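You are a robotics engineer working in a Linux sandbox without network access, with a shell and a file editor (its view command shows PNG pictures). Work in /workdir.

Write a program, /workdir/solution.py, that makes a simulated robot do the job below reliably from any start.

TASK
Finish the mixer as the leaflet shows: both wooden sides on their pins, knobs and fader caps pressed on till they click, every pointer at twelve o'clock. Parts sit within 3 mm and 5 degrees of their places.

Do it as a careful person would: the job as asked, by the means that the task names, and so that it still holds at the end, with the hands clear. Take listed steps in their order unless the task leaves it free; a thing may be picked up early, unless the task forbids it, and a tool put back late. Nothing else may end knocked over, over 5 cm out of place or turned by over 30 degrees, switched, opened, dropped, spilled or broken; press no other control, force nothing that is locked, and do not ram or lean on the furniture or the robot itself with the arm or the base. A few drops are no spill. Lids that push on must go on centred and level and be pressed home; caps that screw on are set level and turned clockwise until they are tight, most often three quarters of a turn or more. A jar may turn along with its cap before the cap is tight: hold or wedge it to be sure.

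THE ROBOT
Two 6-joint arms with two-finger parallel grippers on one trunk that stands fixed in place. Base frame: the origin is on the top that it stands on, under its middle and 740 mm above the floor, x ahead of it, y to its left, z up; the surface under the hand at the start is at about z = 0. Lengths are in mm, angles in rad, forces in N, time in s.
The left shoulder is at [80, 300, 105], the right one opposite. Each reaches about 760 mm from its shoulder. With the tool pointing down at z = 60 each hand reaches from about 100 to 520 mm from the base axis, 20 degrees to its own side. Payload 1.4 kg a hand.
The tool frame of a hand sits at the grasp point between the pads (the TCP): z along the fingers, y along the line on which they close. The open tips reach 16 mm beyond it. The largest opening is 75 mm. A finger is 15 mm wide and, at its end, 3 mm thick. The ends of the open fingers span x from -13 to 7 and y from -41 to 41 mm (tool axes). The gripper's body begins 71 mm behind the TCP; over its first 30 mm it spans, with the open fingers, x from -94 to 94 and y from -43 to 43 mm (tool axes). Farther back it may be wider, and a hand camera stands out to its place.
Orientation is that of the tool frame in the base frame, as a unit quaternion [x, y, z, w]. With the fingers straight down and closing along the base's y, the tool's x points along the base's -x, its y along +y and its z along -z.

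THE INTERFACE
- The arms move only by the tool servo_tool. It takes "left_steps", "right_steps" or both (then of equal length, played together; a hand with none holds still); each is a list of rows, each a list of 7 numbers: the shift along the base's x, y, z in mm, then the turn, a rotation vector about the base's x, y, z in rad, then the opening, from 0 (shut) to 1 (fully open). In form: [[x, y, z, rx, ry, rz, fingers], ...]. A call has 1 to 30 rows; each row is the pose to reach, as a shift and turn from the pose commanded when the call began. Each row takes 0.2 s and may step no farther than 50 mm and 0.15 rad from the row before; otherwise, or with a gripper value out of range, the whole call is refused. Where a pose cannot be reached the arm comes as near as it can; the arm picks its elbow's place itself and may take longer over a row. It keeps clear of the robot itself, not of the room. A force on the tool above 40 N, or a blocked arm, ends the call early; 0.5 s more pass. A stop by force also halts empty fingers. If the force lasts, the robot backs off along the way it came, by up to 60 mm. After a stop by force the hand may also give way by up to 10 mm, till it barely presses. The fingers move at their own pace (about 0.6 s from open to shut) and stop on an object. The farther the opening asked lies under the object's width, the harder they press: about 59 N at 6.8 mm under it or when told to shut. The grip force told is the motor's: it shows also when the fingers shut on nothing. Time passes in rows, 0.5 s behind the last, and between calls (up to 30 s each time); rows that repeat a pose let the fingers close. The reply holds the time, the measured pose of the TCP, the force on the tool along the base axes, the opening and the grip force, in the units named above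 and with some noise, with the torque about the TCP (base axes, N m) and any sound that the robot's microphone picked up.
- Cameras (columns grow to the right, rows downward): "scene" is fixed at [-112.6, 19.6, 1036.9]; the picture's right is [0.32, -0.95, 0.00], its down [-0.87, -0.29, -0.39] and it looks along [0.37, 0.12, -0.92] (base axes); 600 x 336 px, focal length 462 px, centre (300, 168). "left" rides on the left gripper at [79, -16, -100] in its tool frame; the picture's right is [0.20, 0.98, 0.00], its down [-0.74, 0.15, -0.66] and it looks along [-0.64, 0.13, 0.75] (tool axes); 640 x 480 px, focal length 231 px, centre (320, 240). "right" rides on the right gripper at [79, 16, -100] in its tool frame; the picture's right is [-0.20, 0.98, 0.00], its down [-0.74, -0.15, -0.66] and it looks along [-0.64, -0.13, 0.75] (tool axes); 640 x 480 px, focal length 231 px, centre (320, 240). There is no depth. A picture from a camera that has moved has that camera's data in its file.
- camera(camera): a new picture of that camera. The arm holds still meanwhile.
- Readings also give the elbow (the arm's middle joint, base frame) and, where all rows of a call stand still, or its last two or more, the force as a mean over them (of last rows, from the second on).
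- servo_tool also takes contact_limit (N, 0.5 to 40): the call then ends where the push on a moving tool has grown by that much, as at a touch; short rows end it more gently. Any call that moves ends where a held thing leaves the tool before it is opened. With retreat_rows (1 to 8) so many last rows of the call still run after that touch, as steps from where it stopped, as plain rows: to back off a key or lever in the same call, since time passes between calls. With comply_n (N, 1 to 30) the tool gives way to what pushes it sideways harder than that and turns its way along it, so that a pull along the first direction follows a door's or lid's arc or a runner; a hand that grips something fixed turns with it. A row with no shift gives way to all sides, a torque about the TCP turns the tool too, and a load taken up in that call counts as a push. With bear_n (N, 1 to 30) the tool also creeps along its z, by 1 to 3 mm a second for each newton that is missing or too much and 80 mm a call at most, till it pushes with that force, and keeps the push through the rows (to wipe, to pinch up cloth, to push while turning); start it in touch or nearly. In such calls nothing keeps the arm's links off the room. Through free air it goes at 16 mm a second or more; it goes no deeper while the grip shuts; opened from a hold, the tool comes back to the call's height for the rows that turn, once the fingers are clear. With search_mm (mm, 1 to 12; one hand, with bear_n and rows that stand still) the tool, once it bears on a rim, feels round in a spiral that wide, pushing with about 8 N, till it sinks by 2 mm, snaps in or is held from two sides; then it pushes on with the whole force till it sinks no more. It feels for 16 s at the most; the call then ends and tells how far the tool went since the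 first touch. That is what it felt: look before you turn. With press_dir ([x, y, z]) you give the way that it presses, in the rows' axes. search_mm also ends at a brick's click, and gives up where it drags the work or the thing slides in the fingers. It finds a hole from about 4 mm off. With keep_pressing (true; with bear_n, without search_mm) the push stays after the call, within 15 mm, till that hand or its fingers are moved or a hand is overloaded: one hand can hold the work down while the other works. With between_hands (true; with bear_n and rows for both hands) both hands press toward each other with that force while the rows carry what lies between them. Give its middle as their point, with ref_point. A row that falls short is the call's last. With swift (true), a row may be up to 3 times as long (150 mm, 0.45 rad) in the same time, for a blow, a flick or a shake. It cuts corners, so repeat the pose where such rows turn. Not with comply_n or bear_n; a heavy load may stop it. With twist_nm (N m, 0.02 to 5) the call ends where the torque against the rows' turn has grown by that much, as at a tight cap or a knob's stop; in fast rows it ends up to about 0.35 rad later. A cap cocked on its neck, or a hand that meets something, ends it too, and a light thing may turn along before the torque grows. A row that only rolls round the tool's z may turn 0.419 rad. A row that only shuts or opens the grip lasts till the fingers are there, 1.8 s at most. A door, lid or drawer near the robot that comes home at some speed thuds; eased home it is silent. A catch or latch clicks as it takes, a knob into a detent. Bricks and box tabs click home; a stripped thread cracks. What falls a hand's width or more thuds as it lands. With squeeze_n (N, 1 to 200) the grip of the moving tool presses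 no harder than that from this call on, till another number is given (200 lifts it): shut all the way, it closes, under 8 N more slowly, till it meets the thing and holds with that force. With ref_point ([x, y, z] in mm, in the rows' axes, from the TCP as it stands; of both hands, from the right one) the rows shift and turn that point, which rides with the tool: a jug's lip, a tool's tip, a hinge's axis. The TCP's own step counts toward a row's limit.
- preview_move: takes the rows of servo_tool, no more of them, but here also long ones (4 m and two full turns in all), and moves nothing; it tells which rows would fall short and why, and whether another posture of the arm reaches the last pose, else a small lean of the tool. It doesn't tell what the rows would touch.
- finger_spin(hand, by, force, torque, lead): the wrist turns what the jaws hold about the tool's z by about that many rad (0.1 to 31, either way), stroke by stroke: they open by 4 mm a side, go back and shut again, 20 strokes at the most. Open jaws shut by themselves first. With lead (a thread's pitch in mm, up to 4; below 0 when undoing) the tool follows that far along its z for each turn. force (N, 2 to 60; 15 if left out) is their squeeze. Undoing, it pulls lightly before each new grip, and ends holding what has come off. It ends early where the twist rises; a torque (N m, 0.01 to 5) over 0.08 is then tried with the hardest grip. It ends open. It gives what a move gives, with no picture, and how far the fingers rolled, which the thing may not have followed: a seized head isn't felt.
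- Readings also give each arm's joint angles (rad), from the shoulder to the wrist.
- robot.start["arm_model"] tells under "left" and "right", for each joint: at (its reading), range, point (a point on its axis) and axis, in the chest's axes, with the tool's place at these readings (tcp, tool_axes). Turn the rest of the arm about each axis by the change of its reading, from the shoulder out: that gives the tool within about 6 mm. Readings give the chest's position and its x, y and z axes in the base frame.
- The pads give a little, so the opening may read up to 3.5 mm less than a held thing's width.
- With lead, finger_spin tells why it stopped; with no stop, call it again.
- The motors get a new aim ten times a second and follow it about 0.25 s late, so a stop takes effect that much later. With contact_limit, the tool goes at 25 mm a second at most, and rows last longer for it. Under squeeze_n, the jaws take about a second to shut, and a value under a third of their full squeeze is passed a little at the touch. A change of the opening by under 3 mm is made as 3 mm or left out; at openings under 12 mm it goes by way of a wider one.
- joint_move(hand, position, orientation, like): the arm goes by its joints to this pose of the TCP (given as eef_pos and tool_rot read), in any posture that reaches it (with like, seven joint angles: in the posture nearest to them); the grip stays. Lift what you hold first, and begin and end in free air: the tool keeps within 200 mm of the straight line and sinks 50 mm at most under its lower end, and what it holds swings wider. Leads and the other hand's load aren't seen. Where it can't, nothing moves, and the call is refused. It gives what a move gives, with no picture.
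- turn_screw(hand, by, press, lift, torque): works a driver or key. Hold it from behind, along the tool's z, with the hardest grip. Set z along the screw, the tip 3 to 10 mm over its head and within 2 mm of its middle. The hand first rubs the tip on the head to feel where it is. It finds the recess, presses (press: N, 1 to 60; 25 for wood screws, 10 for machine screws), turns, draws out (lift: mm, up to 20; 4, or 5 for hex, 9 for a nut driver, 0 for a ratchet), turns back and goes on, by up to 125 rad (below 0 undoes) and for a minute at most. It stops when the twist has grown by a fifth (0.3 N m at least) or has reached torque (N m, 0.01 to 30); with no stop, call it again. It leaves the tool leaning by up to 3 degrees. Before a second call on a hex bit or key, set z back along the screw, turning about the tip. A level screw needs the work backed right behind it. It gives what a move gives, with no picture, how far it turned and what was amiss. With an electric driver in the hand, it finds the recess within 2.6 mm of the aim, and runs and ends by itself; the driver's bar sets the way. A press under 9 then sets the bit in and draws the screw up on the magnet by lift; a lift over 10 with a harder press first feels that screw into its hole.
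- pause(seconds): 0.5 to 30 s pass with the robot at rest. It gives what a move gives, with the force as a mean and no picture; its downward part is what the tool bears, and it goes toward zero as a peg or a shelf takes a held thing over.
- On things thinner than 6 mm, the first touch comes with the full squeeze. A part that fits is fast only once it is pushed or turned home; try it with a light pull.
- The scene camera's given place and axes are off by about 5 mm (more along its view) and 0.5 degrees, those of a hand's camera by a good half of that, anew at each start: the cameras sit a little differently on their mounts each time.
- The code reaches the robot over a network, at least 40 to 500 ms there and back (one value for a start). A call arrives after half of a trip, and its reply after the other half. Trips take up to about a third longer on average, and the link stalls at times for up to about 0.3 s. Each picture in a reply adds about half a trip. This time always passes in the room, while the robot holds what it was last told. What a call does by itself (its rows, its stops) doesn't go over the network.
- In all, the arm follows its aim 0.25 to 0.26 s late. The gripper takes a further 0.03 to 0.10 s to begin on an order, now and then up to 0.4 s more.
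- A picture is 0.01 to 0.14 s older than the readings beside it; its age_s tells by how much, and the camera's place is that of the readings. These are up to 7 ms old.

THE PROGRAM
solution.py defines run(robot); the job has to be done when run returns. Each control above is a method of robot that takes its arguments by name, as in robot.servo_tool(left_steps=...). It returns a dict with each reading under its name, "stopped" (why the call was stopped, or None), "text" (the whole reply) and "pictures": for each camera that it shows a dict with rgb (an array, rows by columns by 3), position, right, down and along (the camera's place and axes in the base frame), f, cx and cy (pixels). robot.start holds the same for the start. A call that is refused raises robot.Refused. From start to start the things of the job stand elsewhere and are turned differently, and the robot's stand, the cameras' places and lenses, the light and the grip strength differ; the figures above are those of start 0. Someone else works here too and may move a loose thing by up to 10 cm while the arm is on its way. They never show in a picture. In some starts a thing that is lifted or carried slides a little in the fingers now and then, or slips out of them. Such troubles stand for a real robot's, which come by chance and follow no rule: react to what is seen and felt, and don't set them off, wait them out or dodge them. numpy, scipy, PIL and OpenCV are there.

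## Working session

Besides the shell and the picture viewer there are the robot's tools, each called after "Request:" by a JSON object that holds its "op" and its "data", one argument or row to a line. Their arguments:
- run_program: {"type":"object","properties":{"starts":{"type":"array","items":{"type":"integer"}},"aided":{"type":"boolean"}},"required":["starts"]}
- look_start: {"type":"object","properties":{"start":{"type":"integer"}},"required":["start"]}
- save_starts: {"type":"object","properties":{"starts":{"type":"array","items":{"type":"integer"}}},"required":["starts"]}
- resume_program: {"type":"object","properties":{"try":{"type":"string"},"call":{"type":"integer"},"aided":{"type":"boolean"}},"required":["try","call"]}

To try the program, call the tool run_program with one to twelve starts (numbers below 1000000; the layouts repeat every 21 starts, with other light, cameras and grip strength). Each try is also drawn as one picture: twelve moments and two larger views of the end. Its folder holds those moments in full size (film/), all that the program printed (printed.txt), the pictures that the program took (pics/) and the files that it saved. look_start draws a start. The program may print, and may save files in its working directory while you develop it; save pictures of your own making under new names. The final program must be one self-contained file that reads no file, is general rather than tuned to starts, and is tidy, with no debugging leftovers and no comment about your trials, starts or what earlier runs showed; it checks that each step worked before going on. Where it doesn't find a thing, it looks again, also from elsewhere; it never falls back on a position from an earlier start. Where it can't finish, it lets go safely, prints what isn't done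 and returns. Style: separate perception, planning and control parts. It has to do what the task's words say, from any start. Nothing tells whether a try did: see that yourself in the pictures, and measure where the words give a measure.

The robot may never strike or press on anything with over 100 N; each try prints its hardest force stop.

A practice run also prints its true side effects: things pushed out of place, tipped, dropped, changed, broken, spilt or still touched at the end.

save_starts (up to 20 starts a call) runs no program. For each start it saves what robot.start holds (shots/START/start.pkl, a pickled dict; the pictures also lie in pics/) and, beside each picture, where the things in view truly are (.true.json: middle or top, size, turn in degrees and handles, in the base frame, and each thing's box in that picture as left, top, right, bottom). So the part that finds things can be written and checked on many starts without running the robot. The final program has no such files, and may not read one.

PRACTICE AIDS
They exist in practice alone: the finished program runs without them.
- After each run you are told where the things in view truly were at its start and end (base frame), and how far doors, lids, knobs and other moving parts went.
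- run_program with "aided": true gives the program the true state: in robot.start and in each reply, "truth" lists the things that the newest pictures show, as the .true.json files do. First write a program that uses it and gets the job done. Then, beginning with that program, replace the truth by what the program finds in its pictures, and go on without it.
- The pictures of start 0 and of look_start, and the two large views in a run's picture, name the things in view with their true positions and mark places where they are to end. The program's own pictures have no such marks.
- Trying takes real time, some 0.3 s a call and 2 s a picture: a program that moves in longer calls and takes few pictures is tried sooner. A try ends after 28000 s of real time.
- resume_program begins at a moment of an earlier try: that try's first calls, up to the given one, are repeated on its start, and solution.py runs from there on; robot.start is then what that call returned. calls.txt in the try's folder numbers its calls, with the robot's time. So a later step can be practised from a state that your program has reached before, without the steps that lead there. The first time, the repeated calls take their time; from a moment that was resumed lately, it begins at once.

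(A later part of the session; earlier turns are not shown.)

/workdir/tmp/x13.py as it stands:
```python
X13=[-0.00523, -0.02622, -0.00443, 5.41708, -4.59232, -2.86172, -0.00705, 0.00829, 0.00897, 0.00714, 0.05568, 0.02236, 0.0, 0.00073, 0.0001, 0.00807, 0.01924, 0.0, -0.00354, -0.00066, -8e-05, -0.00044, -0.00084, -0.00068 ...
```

```bash
cd /workdir; cat src/a_geometry.py src/b_robot.py
```

```text
"""Finish the mixer: both wooden sides, then the knobs, then the fader caps.

The print on the mixer's faceplate is the measuring standard. The hand cameras
calibrate the arms against it, and each part is lined up with its pin, shaft or
lever in a picture that shows both the held part and that print.

Lengths are in mm and angles in rad. A pose is a 4 x 4 matrix; most functions
take stacks of them. Sections: geometry, robot model, job model, perception,
planning, control, the job.
"""
import itertools
from dataclasses import dataclass

import cv2
import numpy as np
from scipy import ndimage
from scipy.optimize import linear_sum_assignment
from scipy.spatial import cKDTree
from scipy.spatial.transform import Rotation

X, Y, Z = 0, 1, 2
rad = np.radians


# =============================================================================
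# Geometry
# =============================================================================

def shift(x=0.0, y=0.0, z=0.0):
    x, y, z = np.broadcast_arrays(x, y, z)
    pose = np.zeros(x.shape + (4, 4)) + np.eye(4)
    pose[..., X, 3], pose[..., Y, 3], pose[..., Z, 3] = x, y, z
    return pose


def turn(axis, angle):
    pose = np.zeros(np.shape(angle) + (4, 4)) + np.eye(4)
    i, j = (axis + 1) % 3, (axis + 2) % 3
    pose[..., i, i] = pose[..., j, j] = np.cos(angle)
    pose[..., j, i], pose[..., i, j] = np.sin(angle), -np.sin(angle)
    return pose


def make_pose(rotation, position):
    pose = shift(*np.moveaxis(np.asarray(position, float), -1, 0))
    pose[..., :3, :3] = rotation
    return pose


def invert(pose):
    back = np.swapaxes(pose[..., :3, :3], -1, -2)
    return make_pose(back, -(back @ pose[..., :3, 3:])[..., 0])


def apply(pose, points):
    """Points (n x 3) moved by a pose, or by each of a stack of poses."""
    return np.asarray(points) @ np.swapaxes(pose[..., :3, :3], -1, -2) + pose[..., None, :3, 3]


def from_twist(twist):
    """The pose of a rotation vector followed by a shift (six numbers)."""
    twist = np.array(twist, float)
    return make_pose(Rotation.from_rotvec(twist[..., :3]).as_matrix(), twist[..., 3:])


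def to_twist(pose):
    rotation = Rotation.from_matrix(pose[..., :3, :3]).as_rotvec()
    return np.concatenate([rotation, pose[..., :3, 3]], -1)


def wrap(angle, period=2 * np.pi):
    return (angle + period / 2) % period - period / 2


def yaw_of(pose):
    return np.arctan2(pose[..., Y, X], pose[..., X, X])


def norm(vectors):
    return np.linalg.norm(vectors, axis=-1)


def ring(radius, z, count=40):
    angles = np.arange(count) * 2 * np.pi / count
    return np.c_[radius * np.cos(angles), radius * np.sin(angles), np.full(count, z)]


def rectangle(half_x, half_y, z):
    return np.array([[half_x, half_y, z], [-half_x, half_y, z],
                     [-half_x, -half_y, z], [half_x, -half_y, z]], float)


def lattice(*axes):
    """Every combination of the given values, one per row."""
    return np.stack(np.meshgrid(*axes, indexing="ij"), -1).reshape(-1, len(axes)).astype(float)


# =============================================================================
# Robot model
# =============================================================================

SIDES = {"left": 1, "right": -1}
JOINT_LOW = np.array([-2.583, -1.536, 0.30, -1.536, -1.536, -2.059])
JOINT_HIGH = np.array([2.583, 2.059, 3.054, 1.536, 1.536, 2.059])
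SHOULDER_OUT, UPPER_ARM, FOREARM, WRIST_LINK = 20.0, 264.0, (245.0, 60.0), 74.0
DOWN = turn(Y, np.pi)
FLANGE = shift(-44.0, 0, -166.3) @ DOWN
LINK_WEIGHTS = ((1, (0, 0, 132), 14.7), (2, (122, 0, 30), 9.8), (3, (0, 0, -37), 4.4),
                (4, (0, 0, 0), 3.9), (5, (-5, 0, -70), 7.8))    # link, centre, N
FULL_OPENING = 75.0
FINGERTIP = 16.0
FINGER_SECTIONS = ((16, -7, 3), (-10, -28, 7), (-30, -46, 16), (-52, -68, 25),
                   (-70, -94, 25))                              # z, back edge x, thickness
FINGER_FRONT = 6.0


def arm_base(side):
    return shift(60.0, 300.0 * side, 105.0)


def link_frames(q):
    """The frames of the six links and of the tool, relative to the arm's base."""
    q = np.moveaxis(np.asarray(q, float), -1, 0)
    steps = (turn(Z, q[0]), shift(SHOULDER_OUT) @ turn(Y, q[1]),
             shift(z=UPPER_ARM) @ turn(Y, q[2] - np.pi / 2),
             shift(FOREARM[0], 0, FOREARM[1]) @ turn(Y, q[3] - np.pi / 2),
             shift(z=-WRIST_LINK) @ turn(X, q[4]), turn(Z, q[5]), FLANGE)
    return list(itertools.accumulate(steps, np.matmul))


def forward(q):
    return link_frames(q)[-1]


def inverse(tool):
    """Joint angles for a tool pose relative to the arm's base; NaN if out of reach."""
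    wrist = tool @ invert(FLANGE)
    x, y, z = np.moveaxis(wrist[..., :3, 3], -1, 0)
    swing = np.arctan2(y, x)
    rest = turn(Z, -swing) @ wrist
    pitch = np.arctan2(rest[..., 0, 2], rest[..., 2, 2])
    lean = -np.arcsin(np.clip(rest[..., 1, 2], -1, 1))
    roll = np.arctan2(rest[..., 1, 0], rest[..., 1, 1])
    out = np.hypot(x, y) - SHOULDER_OUT + WRIST_LINK * np.sin(pitch)
    up = z + WRIST_LINK * np.cos(pitch)
    forearm = np.hypot(*FOREARM)
    cosine = (out ** 2 + up ** 2 - UPPER_ARM ** 2 - forearm ** 2) / (2 * UPPER_ARM * forearm)
    bend = np.arccos(np.where(abs(cosine) < 1, cosine, np.nan))
    shoulder = np.arctan2(out, up) - np.arctan2(forearm * np.sin(bend), UPPER_ARM + forearm * np.cos(bend))
    elbow = bend + np.arctan2(FOREARM[1], FOREARM[0])
    return np.stack([swing, shoulder, elbow, pitch + np.pi - shoulder - elbow, lean, roll], -1)


def joint_margin(q):
    """How far the joints are from their nearest limit; negative if out of reach."""
    return np.nan_to_num(np.minimum(q - JOINT_LOW, JOINT_HIGH - q).min(-1), nan=-1.0)


def gravity_torques(q):
    frames = link_frames(q)
    torques = np.zeros(np.shape(q))
    for link, centre, weight in LINK_WEIGHTS:
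        point = apply(frames[link], [centre])[..., 0, :]
        for joint, axis in enumerate((Z, Y, Y, Y, X, Z)[:link + 1]):
            arm, along = point - frames[joint][..., :3, 3], frames[joint][..., :3, axis]
            torques[..., joint] += weight * (arm[..., X] * along[..., Y] - arm[..., Y] * along[..., X]) / 1000
    return torques


def tool_attitude(heading, pitch=0.0):
    """Fingers down with the camera looking along the heading, then pitched forward."""
    return turn(Z, heading) @ turn(Y, -np.asarray(pitch)) @ DOWN


def camera_mount(side):
    axes = np.array([[0.203 * side, -0.739, -0.642], [0.979, 0.154 * side, 0.133 * side], [0, -0.656, 0.755]])
    return make_pose(Rotation.from_matrix(axes).as_matrix(), [78.5, -16.2 * side, -100.5])


def finger_corners(opening, side):
    """Corners of one finger in the tool frame, four for each cross-section."""
    return np.array([[(x, side * (opening / 2 + t), z) for x in (back, FINGER_FRONT) for t in (0, thick)]
                     for z, back, thick in FINGER_SECTIONS], float)


def hand_points(opening, side):
    """Points on the hand's surface in the tool frame, for collision checks."""
    points = []
    for finger in SIDES.values():
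        corners = finger_corners(opening, finger)
        points += [np.linspace(a, b, 4, endpoint=False).reshape(-1, 3) for a, b in zip(corners, corners[1:])]
    half = max(43.0, opening / 2 + 25)
    points.append(lattice(np.linspace(-94, 6, 6), np.linspace(-half, half, 5), [-71]))
    points.append(lattice([-94, -44, 6], [-half, half], [-101]))
    points.append(lattice([66, 100], np.array([-15, 15]) - 16 * side, [-95, -128]))
    points += [ring(32, z, 8) + [-44, 0, 0] for z in (-135, -170)]
    return np.vstack(points)


def wrist_points(q):
    """Points around the wrist motors and under the forearm, relative to the arm's base."""
    frames = link_frames(q)
    return np.concatenate([apply(frames[3], lattice([-40, 72], [-35, 35], [-100, -35, 30])),
                           apply(frames[2], lattice([90, 150, 210], [-35, 35], [25]))], -2)


class Calibration:
    """Kalman filter for where the arms and the mixer truly are.

    For each arm the state holds the pose of its base, joint offsets, joint sag
    under gravity and the pose of the camera on its mount. The mixer's x, y and
    yaw come last.
    """

    ARM_SPREAD = np.r_[[0.02] * 3, [5.0] * 3, 0.02, 0.02, 0.02, 0.03, 0.04, 0.03,
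                       0, 0.0015, 0.002, 0.005, 0.015, 0, [0.006] * 3, 2.0, 2.0, 3.5]
    SIZE = len(ARM_SPREAD)
    JOINT_NOISE = np.array([1.5, 1.0, 1.0, 1.2, 1.2, 1.2]) * 1e-3

    def __init__(self):
        self.state = np.zeros(2 * self.SIZE + 3)
        self.covariance = np.diag(np.r_[self.ARM_SPREAD, self.ARM_SPREAD, 0, 0, 0] ** 2)

    def _first(self, side):
        return 0 if side > 0 else self.SIZE

    def _arm(self, side, state=None):
        state = self.state if state is None else state
        return np.split(state[..., self._first(side):self._first(side) + self.SIZE], 4, -1)

    def base(self, side):
        return arm_base(side) @ from_twist(self._arm(side)[0])

    def tool(self, side, q, state=None):
        """The true tool pose at these joint readings."""
        base, offsets, sag, _ = self._arm(side, state)
        return arm_base(side) @ from_twist(base) @ forward(q + offsets + sag * gravity_torques(q))

    def eye(self, side, state=None):
        """The camera's pose in the tool frame."""
        return camera_mount(side) @ from_twist(self._arm(side, state)[3])

    def camera(self, side, q, state=None):
        return self.tool(side, q, state) @ self.eye(side, state)

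    def face(self, state=None):
        """The pose of the mixer's faceplate."""
        x, y, yaw = np.moveaxis((self.state if state is None else state)[..., -3:], -1, 0)
        return shift(x, y, FACE_HEIGHT) @ turn(Z, yaw)

    def joints(self, side, tool):
        """The joint readings at which the tool truly has this pose."""
        _, offsets, sag, _ = self._arm(side)
        unsagged = inverse(invert(self.base(side)) @ tool) - offsets
        return unsagged - sag * gravity_torques(unsagged - sag * gravity_torques(unsagged))

    def set_mixer(self, pose):
        """Forget where the mixer was, and start from this rough pose."""
        self.state[-3:] = pose[X, 3], pose[Y, 3], yaw_of(pose)
        self.covariance[-3:] = self.covariance[:, -3:] = 0
        self.covariance[-3:, -3:] = np.diag([30.0, 30.0, 0.2]) ** 2

    def update(self, side, q, seen, seen_covariance):
        """Take in the faceplate's pose as a camera saw it; returns that pose, refined."""
        self.covariance[-3:, -3:] += np.diag([0.15, 0.15, 0.0005]) ** 2
        state, step = self.state, 1e-5
        for _ in range(3):
            states = np.vstack([state, state + step * np.eye(len(state))])
            errors = to_twist(invert(self.camera(side, q, states)) @ self.face(states) @ invert(seen))
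            slope = (errors[1:] - errors[0]).T / step
            by_joint = slope[:, self._first(side) + 6:self._first(side) + 12] * self.JOINT_NOISE
            spread = slope @ self.covariance @ slope.T + by_joint @ by_joint.T + seen_covariance
            surprise = np.linalg.solve(spread, errors[0] + slope @ (self.state - state))
            state = self.state - self.covariance @ slope.T @ surprise
        gain = self.covariance @ slope.T
        self.state, self.covariance = state, self.covariance - gain @ np.linalg.solve(spread, gain.T)
        return from_twist(seen_covariance @ surprise) @ seen
```

```bash
cd /workdir; cat src/c_job.py src/d_percep.py src/f_control.py dev/s1.py
```

```text
# =============================================================================
# Job model. The faceplate frame has x to the right, y toward twelve o'clock
# and z up. A part's frame lies in the middle of its underside; a knob's pointer
# and the long edges of caps and sides run along y.
# =============================================================================

FACE_HEIGHT = 48.0
FACE_HALF = (105.0, 95.0)
CHANNELS = (-82.0, -42.0, -2.0, 38.0, 80.0)
KNOB_ROWS = {"red": [(x, 68.0) for x in CHANNELS[:4]], "blue": [(x, 26.0) for x in CHANNELS[:4]],
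             "yellow": [(CHANNELS[4], 47.0)]}


def printed_marks():
    """Centres of the ticks beside the faders and of the dots around the shafts."""
    marks = [(x + side * 10.5, -73 + 7.5 * k) for x in CHANNELS for side in (-1, 1) for k in range(9)]
    for colour, shafts in KNOB_ROWS.items():
        radius = 16.5 if colour == "yellow" else 13.5
        marks += [(x + radius * np.sin(a), y + radius * np.cos(a))
                  for x, y in shafts for a in rad(27) * np.arange(-5, 6)]
    return np.c_[marks, np.zeros(len(marks))]


MARKS = printed_marks()


# =============================================================================
# Perception
# =============================================================================

class View:
    """One picture of a hand camera, with the arm's state when it was taken."""

    def __init__(self, picture, side, q, opening):
        self.rgb, self.focal = picture["rgb"], picture["f"]
        self.centre = np.array([picture["cx"], picture["cy"]], float)
        self.size = np.array(self.rgb.shape[1::-1])
        self.side, self.q, self.opening = side, q, opening
        self.pose = None

    def pixels(self, points):
        """Where points of the camera frame show."""
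        return points[..., :2] / np.maximum(points[..., 2:], 1.0) * self.focal + self.centre

    def project(self, points):
        """Where points of the base frame show."""
        return self.pixels(apply(invert(self.pose), points))

    def on_level(self, pixels, z):
        """Where the rays through these pixels meet a horizontal plane."""
        rays = np.c_[(pixels - self.centre) / self.focal, np.ones(len(pixels))] @ self.pose[:3, :3].T
        return self.pose[:3, 3] + rays * ((z - self.pose[Z, 3]) / np.minimum(rays[:, 2:], -1e-3))


def bright_spots(view):
    """Centres of small bright marks, as directions in the camera frame."""
    grey = view.rgb.astype(np.float32).mean(2)
    ground = cv2.medianBlur(grey.astype(np.uint8), 11).astype(np.float32)
    rise = np.clip(grey - ground, 0, None)
    count, labels, stats, _ = cv2.connectedComponentsWithStats((rise > np.maximum(10, 0.2 * ground)).astype(np.uint8))
    grown = np.where(labels > 0, labels, cv2.dilate(labels.astype(np.float32), np.ones((3, 3))).astype(int)).ravel()
    rows, columns = np.indices(grey.shape) + 0.5
    mass = np.bincount(grown, rise.ravel(), count) + 1e-9
    centres = np.stack([np.bincount(grown, (rise * c).ravel(), count) / mass for c in (columns, rows)], 1)
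    whole = (stats[:, :2] > 0).all(1) & (stats[:, :2] + stats[:, 2:4] < view.size).all(1)
    return (centres[whole & (stats[:, 4] <= 110)] - view.centre) / view.focal


@dataclass
class FaceFix:
    """The faceplate's pose in a camera's frame; the score counts the marks that fit."""
    pose: np.ndarray
    covariance: np.ndarray = None
    score: float = 0.0


def lock_on_marks(pose, spots, focal):
    """Refine the faceplate's pose by pairing its marks with the nearest bright spots."""
    for reach in (3, 3, 3, 2.5, 2, 1.5, 1, 0.5, 0.5):
        points = apply(pose, MARKS)
        depth = np.maximum(points[:, Z], 1.0)
        expected = points[:, :2] / depth[:, None]
        distance, nearest = spots.query(expected)
        limit = np.maximum(reach / depth, 0.7 / focal)
        paired = (distance < limit) & (depth > 30)
        if paired.sum() < 10:
            return FaceFix(pose)
        (x, y), near, zero = expected[paired].T, 1 / depth[paired], np.zeros(paired.sum())
        weight = np.tile(1 / np.hypot(1, 3 * distance[paired] / limit[paired]), 2)
        slope = np.r_[np.c_[-x * y, 1 + x * x, -y, near, zero, -x * near],
                      np.c_[-1 - y * y, x * y, x, zero, near, -y * near]] * weight[:, None]
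        error = (spots.data[nearest[paired]] - expected[paired]).T.ravel() * weight
        information = slope.T @ slope + 1e-12 * np.eye(6)
        pose = from_twist(np.linalg.solve(information, slope.T @ error)) @ pose
    score = np.exp(-(distance[paired] * focal / 0.4) ** 2).sum()
    return FaceFix(pose, np.linalg.inv(information) * (0.4 / focal) ** 2, score)


def track_face(view, face):
    """The faceplate's pose, given that it is within about 3 mm of where it is expected."""
    return lock_on_marks(invert(view.pose) @ face, cKDTree(bright_spots(view)), view.focal)


def search_face(view, face, reach, yaws, tilts):
    """The faceplate's pose, by a vote over shifts, turns and camera tilts about the expected one."""
    spots = cKDTree(bright_spots(view))
    pixels = spots.data * view.focal + view.centre
    expected_camera, guesses = view.pose, []
    for about_x, about_y in itertools.product(tilts, tilts):
        view.pose = expected_camera @ from_twist([about_x, about_y, 0, 0, 0, 0])
        found = view.on_level(pixels, FACE_HEIGHT)[:, :2] - face[:2, 3]
        found = found[norm(found) < reach + 130]
        for yaw in yaw_of(face) + yaws:
            cells = ((found[:, None] - apply(turn(Z, yaw), MARKS)[:, :2]).reshape(-1, 2) + reach) / 2
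            cells = cells[((cells >= 0) & (cells < reach)).all(1)].astype(int)
            votes = np.bincount(cells @ [reach, 1], minlength=reach ** 2).reshape(reach, reach).astype(np.float32)
            votes = cv2.GaussianBlur(votes, (0, 0), 0.7) - cv2.GaussianBlur(votes, (0, 0), 3)
            for _ in range(2):
                i, j = np.unravel_index(votes.argmax(), votes.shape)
                place = face[:3, 3] + [2 * i + 1 - reach, 2 * j + 1 - reach, 0]
                guesses.append((votes[i, j], invert(view.pose) @ shift(*place) @ turn(Z, yaw)))
                votes[max(i - 2, 0):i + 3, max(j - 2, 0):j + 3] = 0
    view.pose = expected_camera
    guesses.sort(key=lambda guess: -guess[0])
    return max((lock_on_marks(pose, spots, view.focal) for _, pose in guesses[:30]), key=lambda fix: fix.score)


# =============================================================================
# Control
# =============================================================================

class Fault(Exception):
    """A step did not go as planned."""


class Arm:
    """One arm: its latest readings and the pose that it was last told to take."""

    ROW_SHIFT, ROW_TURN, ROWS_PER_CALL = 46.0, 0.14, 30
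    FRICTION_BAND = np.array([7, 13, -11, 8, -9, 8]) * 1e-3

    def __init__(self, robot, name, calibration):
        self.robot, self.name, self.side, self.calibration = robot, name, SIDES[name], calibration
        self._read(robot.start)
        self.aim, self.grip = forward(self.q), self.opening

    def _read(self, reply):
        a = reply[f"{self.name}_joint angles"]
        tool = forward([-self.side * a[0], a[1], a[3], a[4], self.side * (a[5] - np.pi / 2), self.side * a[6]])
        tool[:3, 3] = np.array(reply[f"{self.name}_eef_pos"]) - arm_base(self.side)[:3, 3]
        self.q = inverse(tool)
        self.opening = reply[f"{self.name}_opening"]
        self.push = reply[f"{self.name}_wrist_force"][Z]

    @property
    def tool(self):
        return self.calibration.tool(self.side, self.q)

    def joints(self, tool):
        return self.calibration.joints(self.side, tool)

    def _rows(self, waypoints):
        """Tool poses through the waypoints, by straight lines in joint space, one for each row."""
        last, poses = inverse(self.aim), []
        for q in waypoints:
            for count in itertools.count(1):
                line = forward(np.linspace(last, q, count + 1))
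                steps = to_twist(invert(line[:-1]) @ line[1:])
                if norm(steps[:, :3]).max() < self.ROW_TURN and norm(steps[:, 3:]).max() < self.ROW_SHIFT:
                    break
            last = q
            poses += list(line[1:])
        return np.array(poses)

    def move(self, waypoints, grip=None):
        """Run through joint waypoints. Returns what was heard on the way."""
        waypoints = np.atleast_2d(waypoints)
        if joint_margin(waypoints).min() < -0.02:
            raise Fault("a pose is out of reach")
        self.grip = self.grip if grip is None else grip
        poses, heard = self._rows(np.clip(waypoints, JOINT_LOW, JOINT_HIGH)), ""
        for first in range(0, len(poses), self.ROWS_PER_CALL):
            chunk = poses[first:first + self.ROWS_PER_CALL]
            turns = Rotation.from_matrix(chunk[:, :3, :3] @ self.aim[:3, :3].T).as_rotvec()
            rows = np.c_[chunk[:, :3, 3] - self.aim[:3, 3], turns, np.full(len(chunk), self.grip / FULL_OPENING)]
            reply = self.robot.servo_tool(**{f"{self.name}_steps": rows.tolist()})
            self._read(reply)
            self.aim = chunk[-1]
            heard += reply.get("heard") or ""
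            if reply["stopped"] or "out of reach" in reply["text"]:
                self.aim = forward(self.q)
                raise Fault(reply["stopped"] or "the arm fell short")
        return heard

    def shaken(self, path, strengths):
        """A joint path with a to-and-fro on top that keeps the joints from sticking."""
        signs = (-1.0) ** np.arange(len(strengths))
        path = np.broadcast_to(path, (len(strengths), 6))
        shaken = path + (signs * strengths)[:, None] * self.FRICTION_BAND
        return np.vstack([np.clip(shaken, JOINT_LOW, JOINT_HIGH), path[-1]])

    def settle(self, waypoints, grip=None):
        """Move, then let a fading shake bring the joints to the middle of their friction and play."""
        waypoints = np.atleast_2d(waypoints)
        self.move(np.vstack([waypoints, self.shaken(waypoints[-1], np.linspace(3, 0.5, 12))]), grip)

    def look(self):
        view = View(self.robot.camera(camera=self.name)["pictures"][self.name], self.side, self.q, self.opening)
        view.pose = self.calibration.camera(self.side, self.q)
        return view

import pickle,time
np.set_printoptions(precision=2,suppress=True,linewidth=150)
def view_pose(side,target,heading,pitch,dist):
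    A=tool_attitude(heading,pitch); C=A@camera_mount(side); ray=C[...,:3,:3]@np.array([0,-.485,.875])
    A[...,:3,3]=target-dist[...,None]*ray-C[...,:3,3]; return A
def run(robot):
    cal=Calibration(); arms=[Arm(robot,n,cal) for n in SIDES]; views=[]; tr=[t for t in robot.start['truth'] if t['name']=='mixer'][0]
    truth={}
    ring_q=lambda sw,r,z,p: inverse(turn(Z,sw)@shift(r,0,z-105)@tool_attitude(0,p))
    park=lambda a: ring_q(a.side*.6,220,230,rad(25))
    def snap(a,tag):
        r=robot.camera(camera=a.name); v=View(r['pictures'][a.name],a.side,a.q,a.opening); v.pose=cal.camera(a.side,a.q)
        for t in r['truth']: truth[(t['name'],tuple(t['centre']))]=t
        views.append((tag,r['pictures'][a.name],a.side,a.q,a.opening)); return v
    try:
        for a in arms: a.move([ring_q(a.q[0],290,300,rad(30)),park(a)],grip=0)
        cal.set_mixer(shift(*tr['centre'])@turn(Z,rad(tr['yaw'])))
        for a in arms:
            for sw in rad([90,60,30,0,-30,-60,-90]): a.settle(ring_q(sw*a.side,290,300,rad(30))); snap(a,'high')
            for sw in rad([-90,-54,-18,18,54,90]): a.settle(ring_q(sw*a.side,200,165,rad(8))); snap(a,'low')
            c=cal.face()[:3,3]; b=c-arm_base(a.side)[:3,3]; az=np.arctan2(b[1],b[0])
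            G=lattice(rad([-80,-40,0,40,80]),rad([0,15,30,50]),[190,240,300],[-50,0,50],[-50,0,50])
            P=view_pose(a.side,c+np.c_[G[:,3:],0*G[:,0]],az+G[:,0],G[:,1],G[:,2]); Q=a.joints(P)
            okk=(joint_margin(Q)>.12)&((G[:,2]<250)|(G[:,1]>.6)); G,Q=G[okk],Q[okk]; print(a.name,len(Q))
            if len(Q):
                ch=[np.argmin(abs(G[:,0])*100+G[:,1]*100+G[:,2]+norm(G[:,3:]))]
                for i in range(7): ch.append(np.argmax(norm((Q[:,None]-Q[ch])*[2,1,1,1,1,.5]).min(1)))
                ch=[ch[0]]+sorted(ch[1:],key=lambda i:Q[i,5])
                for n,i in enumerate(ch):
                    a.settle(Q[i]); v=snap(a,'cal'); t=time.process_time()
                    fix=track_face(v,cal.face()) if n else FaceFix(None); s0=fix.score
                    if fix.score<60: fix=search_face(v,cal.face(),40,rad(np.arange(-6,7,2)),rad([-5,-2.5,0,2.5,5]))
                    e=to_twist(invert(cal.face())@v.pose@fix.pose)
                    print(G[i],round(s0),round(fix.score),e*[1e3,1e3,1e3,1,1,1],round(time.process_time()-t,2))
                    if fix.score>20: cal.update(a.side,a.q,fix.pose,fix.covariance)
            a.move(park(a))
    finally: pickle.dump((views,list(truth.values()),cal.state,cal.covariance),open('survey.pkl','wb'))
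```

```bash
cd /workdir; tail -40 solution.py | head -5; cat dev/xlib.py dev/fit.py dev/mont.py dev/ov.py
```

```text
        view.pose = self.calibration.camera(self.side, self.q)
        return view

import pickle,time
np.set_printoptions(precision=2,suppress=True,linewidth=150)
for f in ('explore_lib','face','calib','fit'): exec(open(f'/workdir/dev/{f}.py').read())
exec(open('/workdir/tmp/x13.py').read())
def knobV(r=8.5): return np.vstack([ring(r+.1,0),ring(r-.8,17.2),ring(r-1.6,18)])
CAPV=np.vstack([slab(7,12,0),slab(6.5,11.5,13.4),slab(5.9,10.9,14)])
PANV=np.vstack([slab(8,95,0),slab(8,95,52.5),slab(6.5,93.5,54)])
def fit_pose(V,M,c,img,sd,its=(4,4,3,2,2,1.5),keep=None):
    # sd: prior in part frame (rx,ry,rz,x,y,z)
    x=np.zeros(6); sd=np.array(sd,float)
    for reach in its:
        Mx=M@se3(x); P,n=outline(V,Mx,c); uv=proj(c,app(Mx,P))
        k=(uv>5).all(1)&(uv<[635,475]).all(1)
        if keep is not None: k&=keep(uv,P)
        P,n,uv=P[k],n[k],uv[k]; o,g=edges(img,uv,n,reach)
        J=np.stack([((proj(c,app(M@se3(x+1e-4*e),P))-uv)*n).sum(1)/1e-4 for e in np.eye(6)],1)
        w0=np.clip(g/15,0,1)**2; dx=np.zeros(6)
        for i in range(4):
            w=w0/(1+((o-J@dx)/(reach/(1+i)/1.5))**2)/.6**2
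            dx=np.linalg.solve(J.T@(J*w[:,None])+np.diag(sd**-2.),J.T@(w*o)-x/sd**2)
        x+=dx
    return M@se3(x),x,np.median(abs(o))
class Y(X):
    def setup(s):
        s.cal=Cal([281,-14,rad(-84)]); s.cal.x=np.array(X13); s.cal.P*=.02
    def Q(s,h): return ik(h,s.pose(h)[0],fk(h,s.q(h))[1])
    def lag(s,h): return ik(h,*s.cmd[h])-s.Q(h)
    def W(s,h): return s.cal.tool(h,s.Q(h),s.lag(h))
    def cmdpose(s,h,W):
        q=s.cal.solve(h,W)
        if not ok(q,0): print('UNREACH',h,W[:3,3],q)
        return fk(h,q)
    def go(s,h,W,j=False,**kw): return (s.joint if j else s.line)(h,*s.cmdpose(h,W),**kw)
    def fine(s,h,W,n=5,tol=.4):
        for i in range(n):
            A=s.W(h); e=W[:3,3]-A[:3,3]; r=Rot.from_matrix(W[:3,:3]@A[:3,:3].T)
            if np.linalg.norm(e[:2])<tol and abs(e[2])<1 and r.magnitude()<.012: break
            s.line(h,s.cmd[h][0]+e,Rot.from_rotvec(r.as_rotvec()*.6).as_matrix()@s.cmd[h][1],quiet=True)
        print(' fine',i,e,r.as_rotvec()*1000)
    def look(s,h):
        c=s.pic(h); M=inv(s.W(h)@s.cal.eye(h))@s.cal.face()
        B=blobs(c['rgb']); xy=(B-[c['cx'],c['cy']])/c['f']
        M,sc,k=icp(M,xy,cKDTree(xy),c['f'],(3,3,2.5,2,1.5,1,.5,.5))
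        r=s.cal.update(h,s.Q(h),s.lag(h),M) if sc>15 else 0
        print(' look',round(sc),k.sum(),r*np.array([1,1,1,1e3,1e3,1e3])); return c,M
    def pick(s,h,V,P,grip,wl=.35,op=.5):
        # P: part pose in the world; grip: tool pose in part frame
        up=lambda z:T(np.eye(3),[0,0,z]); G=P@grip
        s.go(h,up(125-G[2,3])@G,True,g=op,quiet=True); s.go(h,up(20)@G,quiet=True)
        c=s.pic(h); C=s.W(h)@s.cal.eye(h); M,x,r=fit_pose(V,inv(C)@P,c,feat(c['rgb'],wl),[1e-4,1e-4,.02,3,3,1e-2]); P=C@M; print(' table',x,r)
        G=P@grip; s.go(h,G,step=10,quiet=True); s.fine(h,G)
        s.rel(h,[0,0,0],g=0,hold=2); M0=inv(s.W(h)@s.cal.eye(h))@P
        s.go(h,up(125-G[2,3])@G,quiet=True)
        c=s.pic(h); M,x,r=fit_pose(V,M0,c,feat(c['rgb'],wl),[.003,.003,.02,2,2,1e-2]); print(' held',x,r,'in tool',(s.cal.eye(h)@M)[:3,3])
        return M
    def rep(s,h,M,S):
        E=inv(S)@s.W(h)@s.cal.eye(h)@M; r=s.last
        extra={k:v for k,v in r.items() if not k.startswith(('left_','right_','chest','left j','right j')) and k not in('text','truth','pictures','clock') and v}
        print('  part',E[:3,3].round(1),np.degrees(Rot.from_matrix(E[:3,:3]).as_rotvec()).round(1),'lagz',round(s.pose(h)[0][2]-s.cmd[h][0][2],1),'F',r[h+'_wrist_force'],r[h+'_opening'],r['clock'],extra or '')
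        return E
    def over(s,h,M,S,z,off=(0,0),j=True):
        G=lambda z:S@T(np.eye(3),[*off,z])@inv(s.cal.eye(h)@M)
        if j: s.go(h,G(z+25),True,quiet=True)
        s.go(h,G(z),step=12,quiet=True); s.look(h); s.fine(h,G(z)); s.rep(h,M,S)
def at(x,y,z,yaw=0): return T(Rz(rad(yaw)),[x,y,z])
DB=np.array([7,13,-11,8,9,8])*.001
def shake(s,h,dps,amps,g=None):
    p,R=s.cmd[h]; L=[fk(h,ik(h,p+np.array(dp),R)+(-1)**i*a*DB) for i,(dp,a) in enumerate(zip(dps,amps))]
    return s.poses(h,L+[(p+np.array(dps[-1]),R)],quiet=True,g=g)
Y.shake=shake
def settle(s,h,dp=(0,0,0)): return s.shake(h,[dp]*12,np.linspace(3,.5,12))
Y.settle=settle
Y.lag=lambda s,h: np.zeros(6)
def over(s,h,M,S,z,j=True):
    G=lambda z:S@T(np.eye(3),[0,0,z])@inv(s.cal.eye(h)@M)
    if j: s.go(h,G(z+25),True,quiet=True)
    s.go(h,G(z),step=12,quiet=True,hold=0); s.settle(h); c,F=s.look(h); s.rep(h,M,S)
    E=inv(inv(s.cal.face())@S)@inv(F)@M; print('  seen',E[:3,3].round(1),np.degrees(Rot.from_matrix(E[:3,:3]).as_rotvec()).round(1)); return E
Y.over=over
def pick(s,h,V,P,grip,wl=.35,op=.5):
    up=lambda z:T(np.eye(3),[0,0,z]); G=P@grip
    s.go(h,up(130-G[2,3])@G,True,g=op,quiet=True); s.go(h,up(22)@G,quiet=True,hold=0); s.settle(h)
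    c=s.pic(h); C=s.W(h)@s.cal.eye(h); M,x,r=fit_pose(V,inv(C)@P,c,feat(c['rgb'],wl),[1e-4,1e-4,.02,3,3,1e-2]); P=C@M; print(' table',x,r)
    G=P@grip; s.go(h,G,step=10,quiet=True,hold=0); s.settle(h); M0=inv(s.W(h)@s.cal.eye(h))@P; print(' before',(s.cal.eye(h)@M0)[:3,3])
    s.rel(h,[0,0,0],g=0,hold=2); M0=inv(s.W(h)@s.cal.eye(h))@P
    s.go(h,up(130-G[2,3])@G,quiet=True)
    c=s.pic(h); M,x,r=fit_pose(V,M0,c,feat(c['rgb'],wl),[.003,.003,.02,2,2,1e-2]); print(' held',x,r,'in tool',(s.cal.eye(h)@M)[:3,3])
    return M
Y.pick=pick
def ring(r,z,n=40):
    a=np.arange(n)*2*np.pi/n; return np.c_[r*np.cos(a),r*np.sin(a),np.full(n,z)]
def slab(a,b,z): return np.array([[a,b,z],[-a,b,z],[-a,-b,z],[a,-b,z]],float)
def proj(c,Q): return Q[...,:2]/Q[...,2:]*c['f']+[c['cx'],c['cy']]
def outline(V,M,c,gap=1.5):
    uv=proj(c,app(M,V)); i=cv2.convexHull(uv.astype(np.float32),returnPoints=False)[:,0]; j=np.roll(i,-1)
    d=uv[j]-uv[i]; L=np.linalg.norm(d,axis=1); cum=np.r_[0,np.cumsum(L)]
    s=np.arange(gap/2,cum[-1],gap); k=np.searchsorted(cum,s)-1; t=((s-cum[k])/L[k])[:,None]
    n=np.c_[d[k,1],-d[k,0]]/L[k,None]; P=V[i[k]]*(1-t)+V[j[k]]*t
    n*=np.sign(((uv[i[k]]-uv.mean(0))*n).sum(1))[:,None]
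    return P,n
def sample(img,uv):
    uv=(uv-.5).astype(np.float32); return cv2.remap(img,uv[...,0],uv[...,1],cv2.INTER_CUBIC,borderMode=cv2.BORDER_REPLICATE)
def edges(img,uv,n,reach=2.5):
    o=np.arange(-reach-1,reach+1.01,.5); p=sample(img,uv[:,None]+o[None,:,None]*n[:,None])
    g=np.linalg.norm(p[:,2:]-p[:,:-2],axis=2); o=o[1:-1]
    k=np.clip((g*np.exp(-(o/reach)**2/2)).argmax(1),1,len(o)-2); i=np.arange(len(k))
    a,b,c=g[i,k-1],g[i,k],g[i,k+1]
    return o[k]+.25*np.clip((a-c)/np.minimum(a-2*b+c,-1e-6),-2,2),b
def feat(rgb,wl=.35):
    f=rgb.astype(np.float32); return np.dstack([wl*f.mean(2),f[...,0]-f[...,1],f[...,2]-f[...,1]])
import sys
from PIL import Image, ImageDraw
def mont(files,out,cols=2,scale=1.0,rot=False,crop=None):
    ims=[]
    for f in files:
        im=Image.open(f).convert('RGB')
        if crop: im=im.crop(crop)
        if rot: im=im.rotate(180)
        im=im.resize((int(im.width*scale),int(im.height*scale)),Image.LANCZOS)
        ImageDraw.Draw(im).text((4,4),f.split('/')[-1],fill=(255,255,0)); ims.append(im)
    w=max(i.width for i in ims);h=max(i.height for i in ims)
    W=Image.new('RGB',(w*cols,h*((len(ims)+cols-1)//cols)))
    for i,im in enumerate(ims): W.paste(im,((i%cols)*w,(i//cols)*h))
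    W.save(out)
if __name__=='__main__':
    import argparse
    a=argparse.ArgumentParser(); a.add_argument('out'); a.add_argument('files',nargs='+'); a.add_argument('-c',type=int,default=2); a.add_argument('-s',type=float,default=1); a.add_argument('-r',action='store_true'); a.add_argument('--crop',type=lambda s:tuple(map(int,s.split(','))))
    a=a.parse_args(); mont(a.files,a.out,a.c,a.s,a.r,a.crop)
import sys; sys.path.insert(0,'/workdir/dev')
from face import *; import pickle
from PIL import Image
def px(M,c,P):
    Q=app(M,P); return Q[...,:2]/Q[...,2:]*c['f']+[c['cx'],c['cy']]
def circ(x,y,z,r): a=np.linspace(0,2*np.pi,25); return np.c_[x+r*np.cos(a),y+r*np.sin(a),z+0*a]
def rectl(x0,x1,y0,y1,z): return np.array([[x0,y0,z],[x1,y0,z],[x1,y1,z],[x0,y1,z],[x0,y0,z]],float)
def crop(M,c,P,lines,r=22,s=8,g=2.):
    u,v=np.round(px(M,c,np.array(P,float))).astype(int)
    im=np.array(Image.fromarray(c['rgb']).crop((u-r,v-r,u+r,v+r)).resize((2*r*s,2*r*s),Image.BICUBIC))
    im=(255*np.clip(im/255*g,0,1)**.7).astype(np.uint8)
    for L in lines:
        L=np.array(L,float)
        if (app(M,L)[:,2]<5).any(): continue
        cv2.polylines(im,[np.round(((px(M,c,L)-[u-r,v-r])*s-.5)*16).astype(np.int32)],False,(0,255,0),1,cv2.LINE_AA,4)
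    return im[::-1,::-1]
def grid(ims,cols,out='/workdir/tmp/a.png'):
    ims=list(ims); ims+=[0*ims[0]]*(-len(ims)%cols)
    Image.fromarray(np.vstack([np.hstack(ims[i:i+cols]) for i in range(0,len(ims),cols)])).save(out)
```

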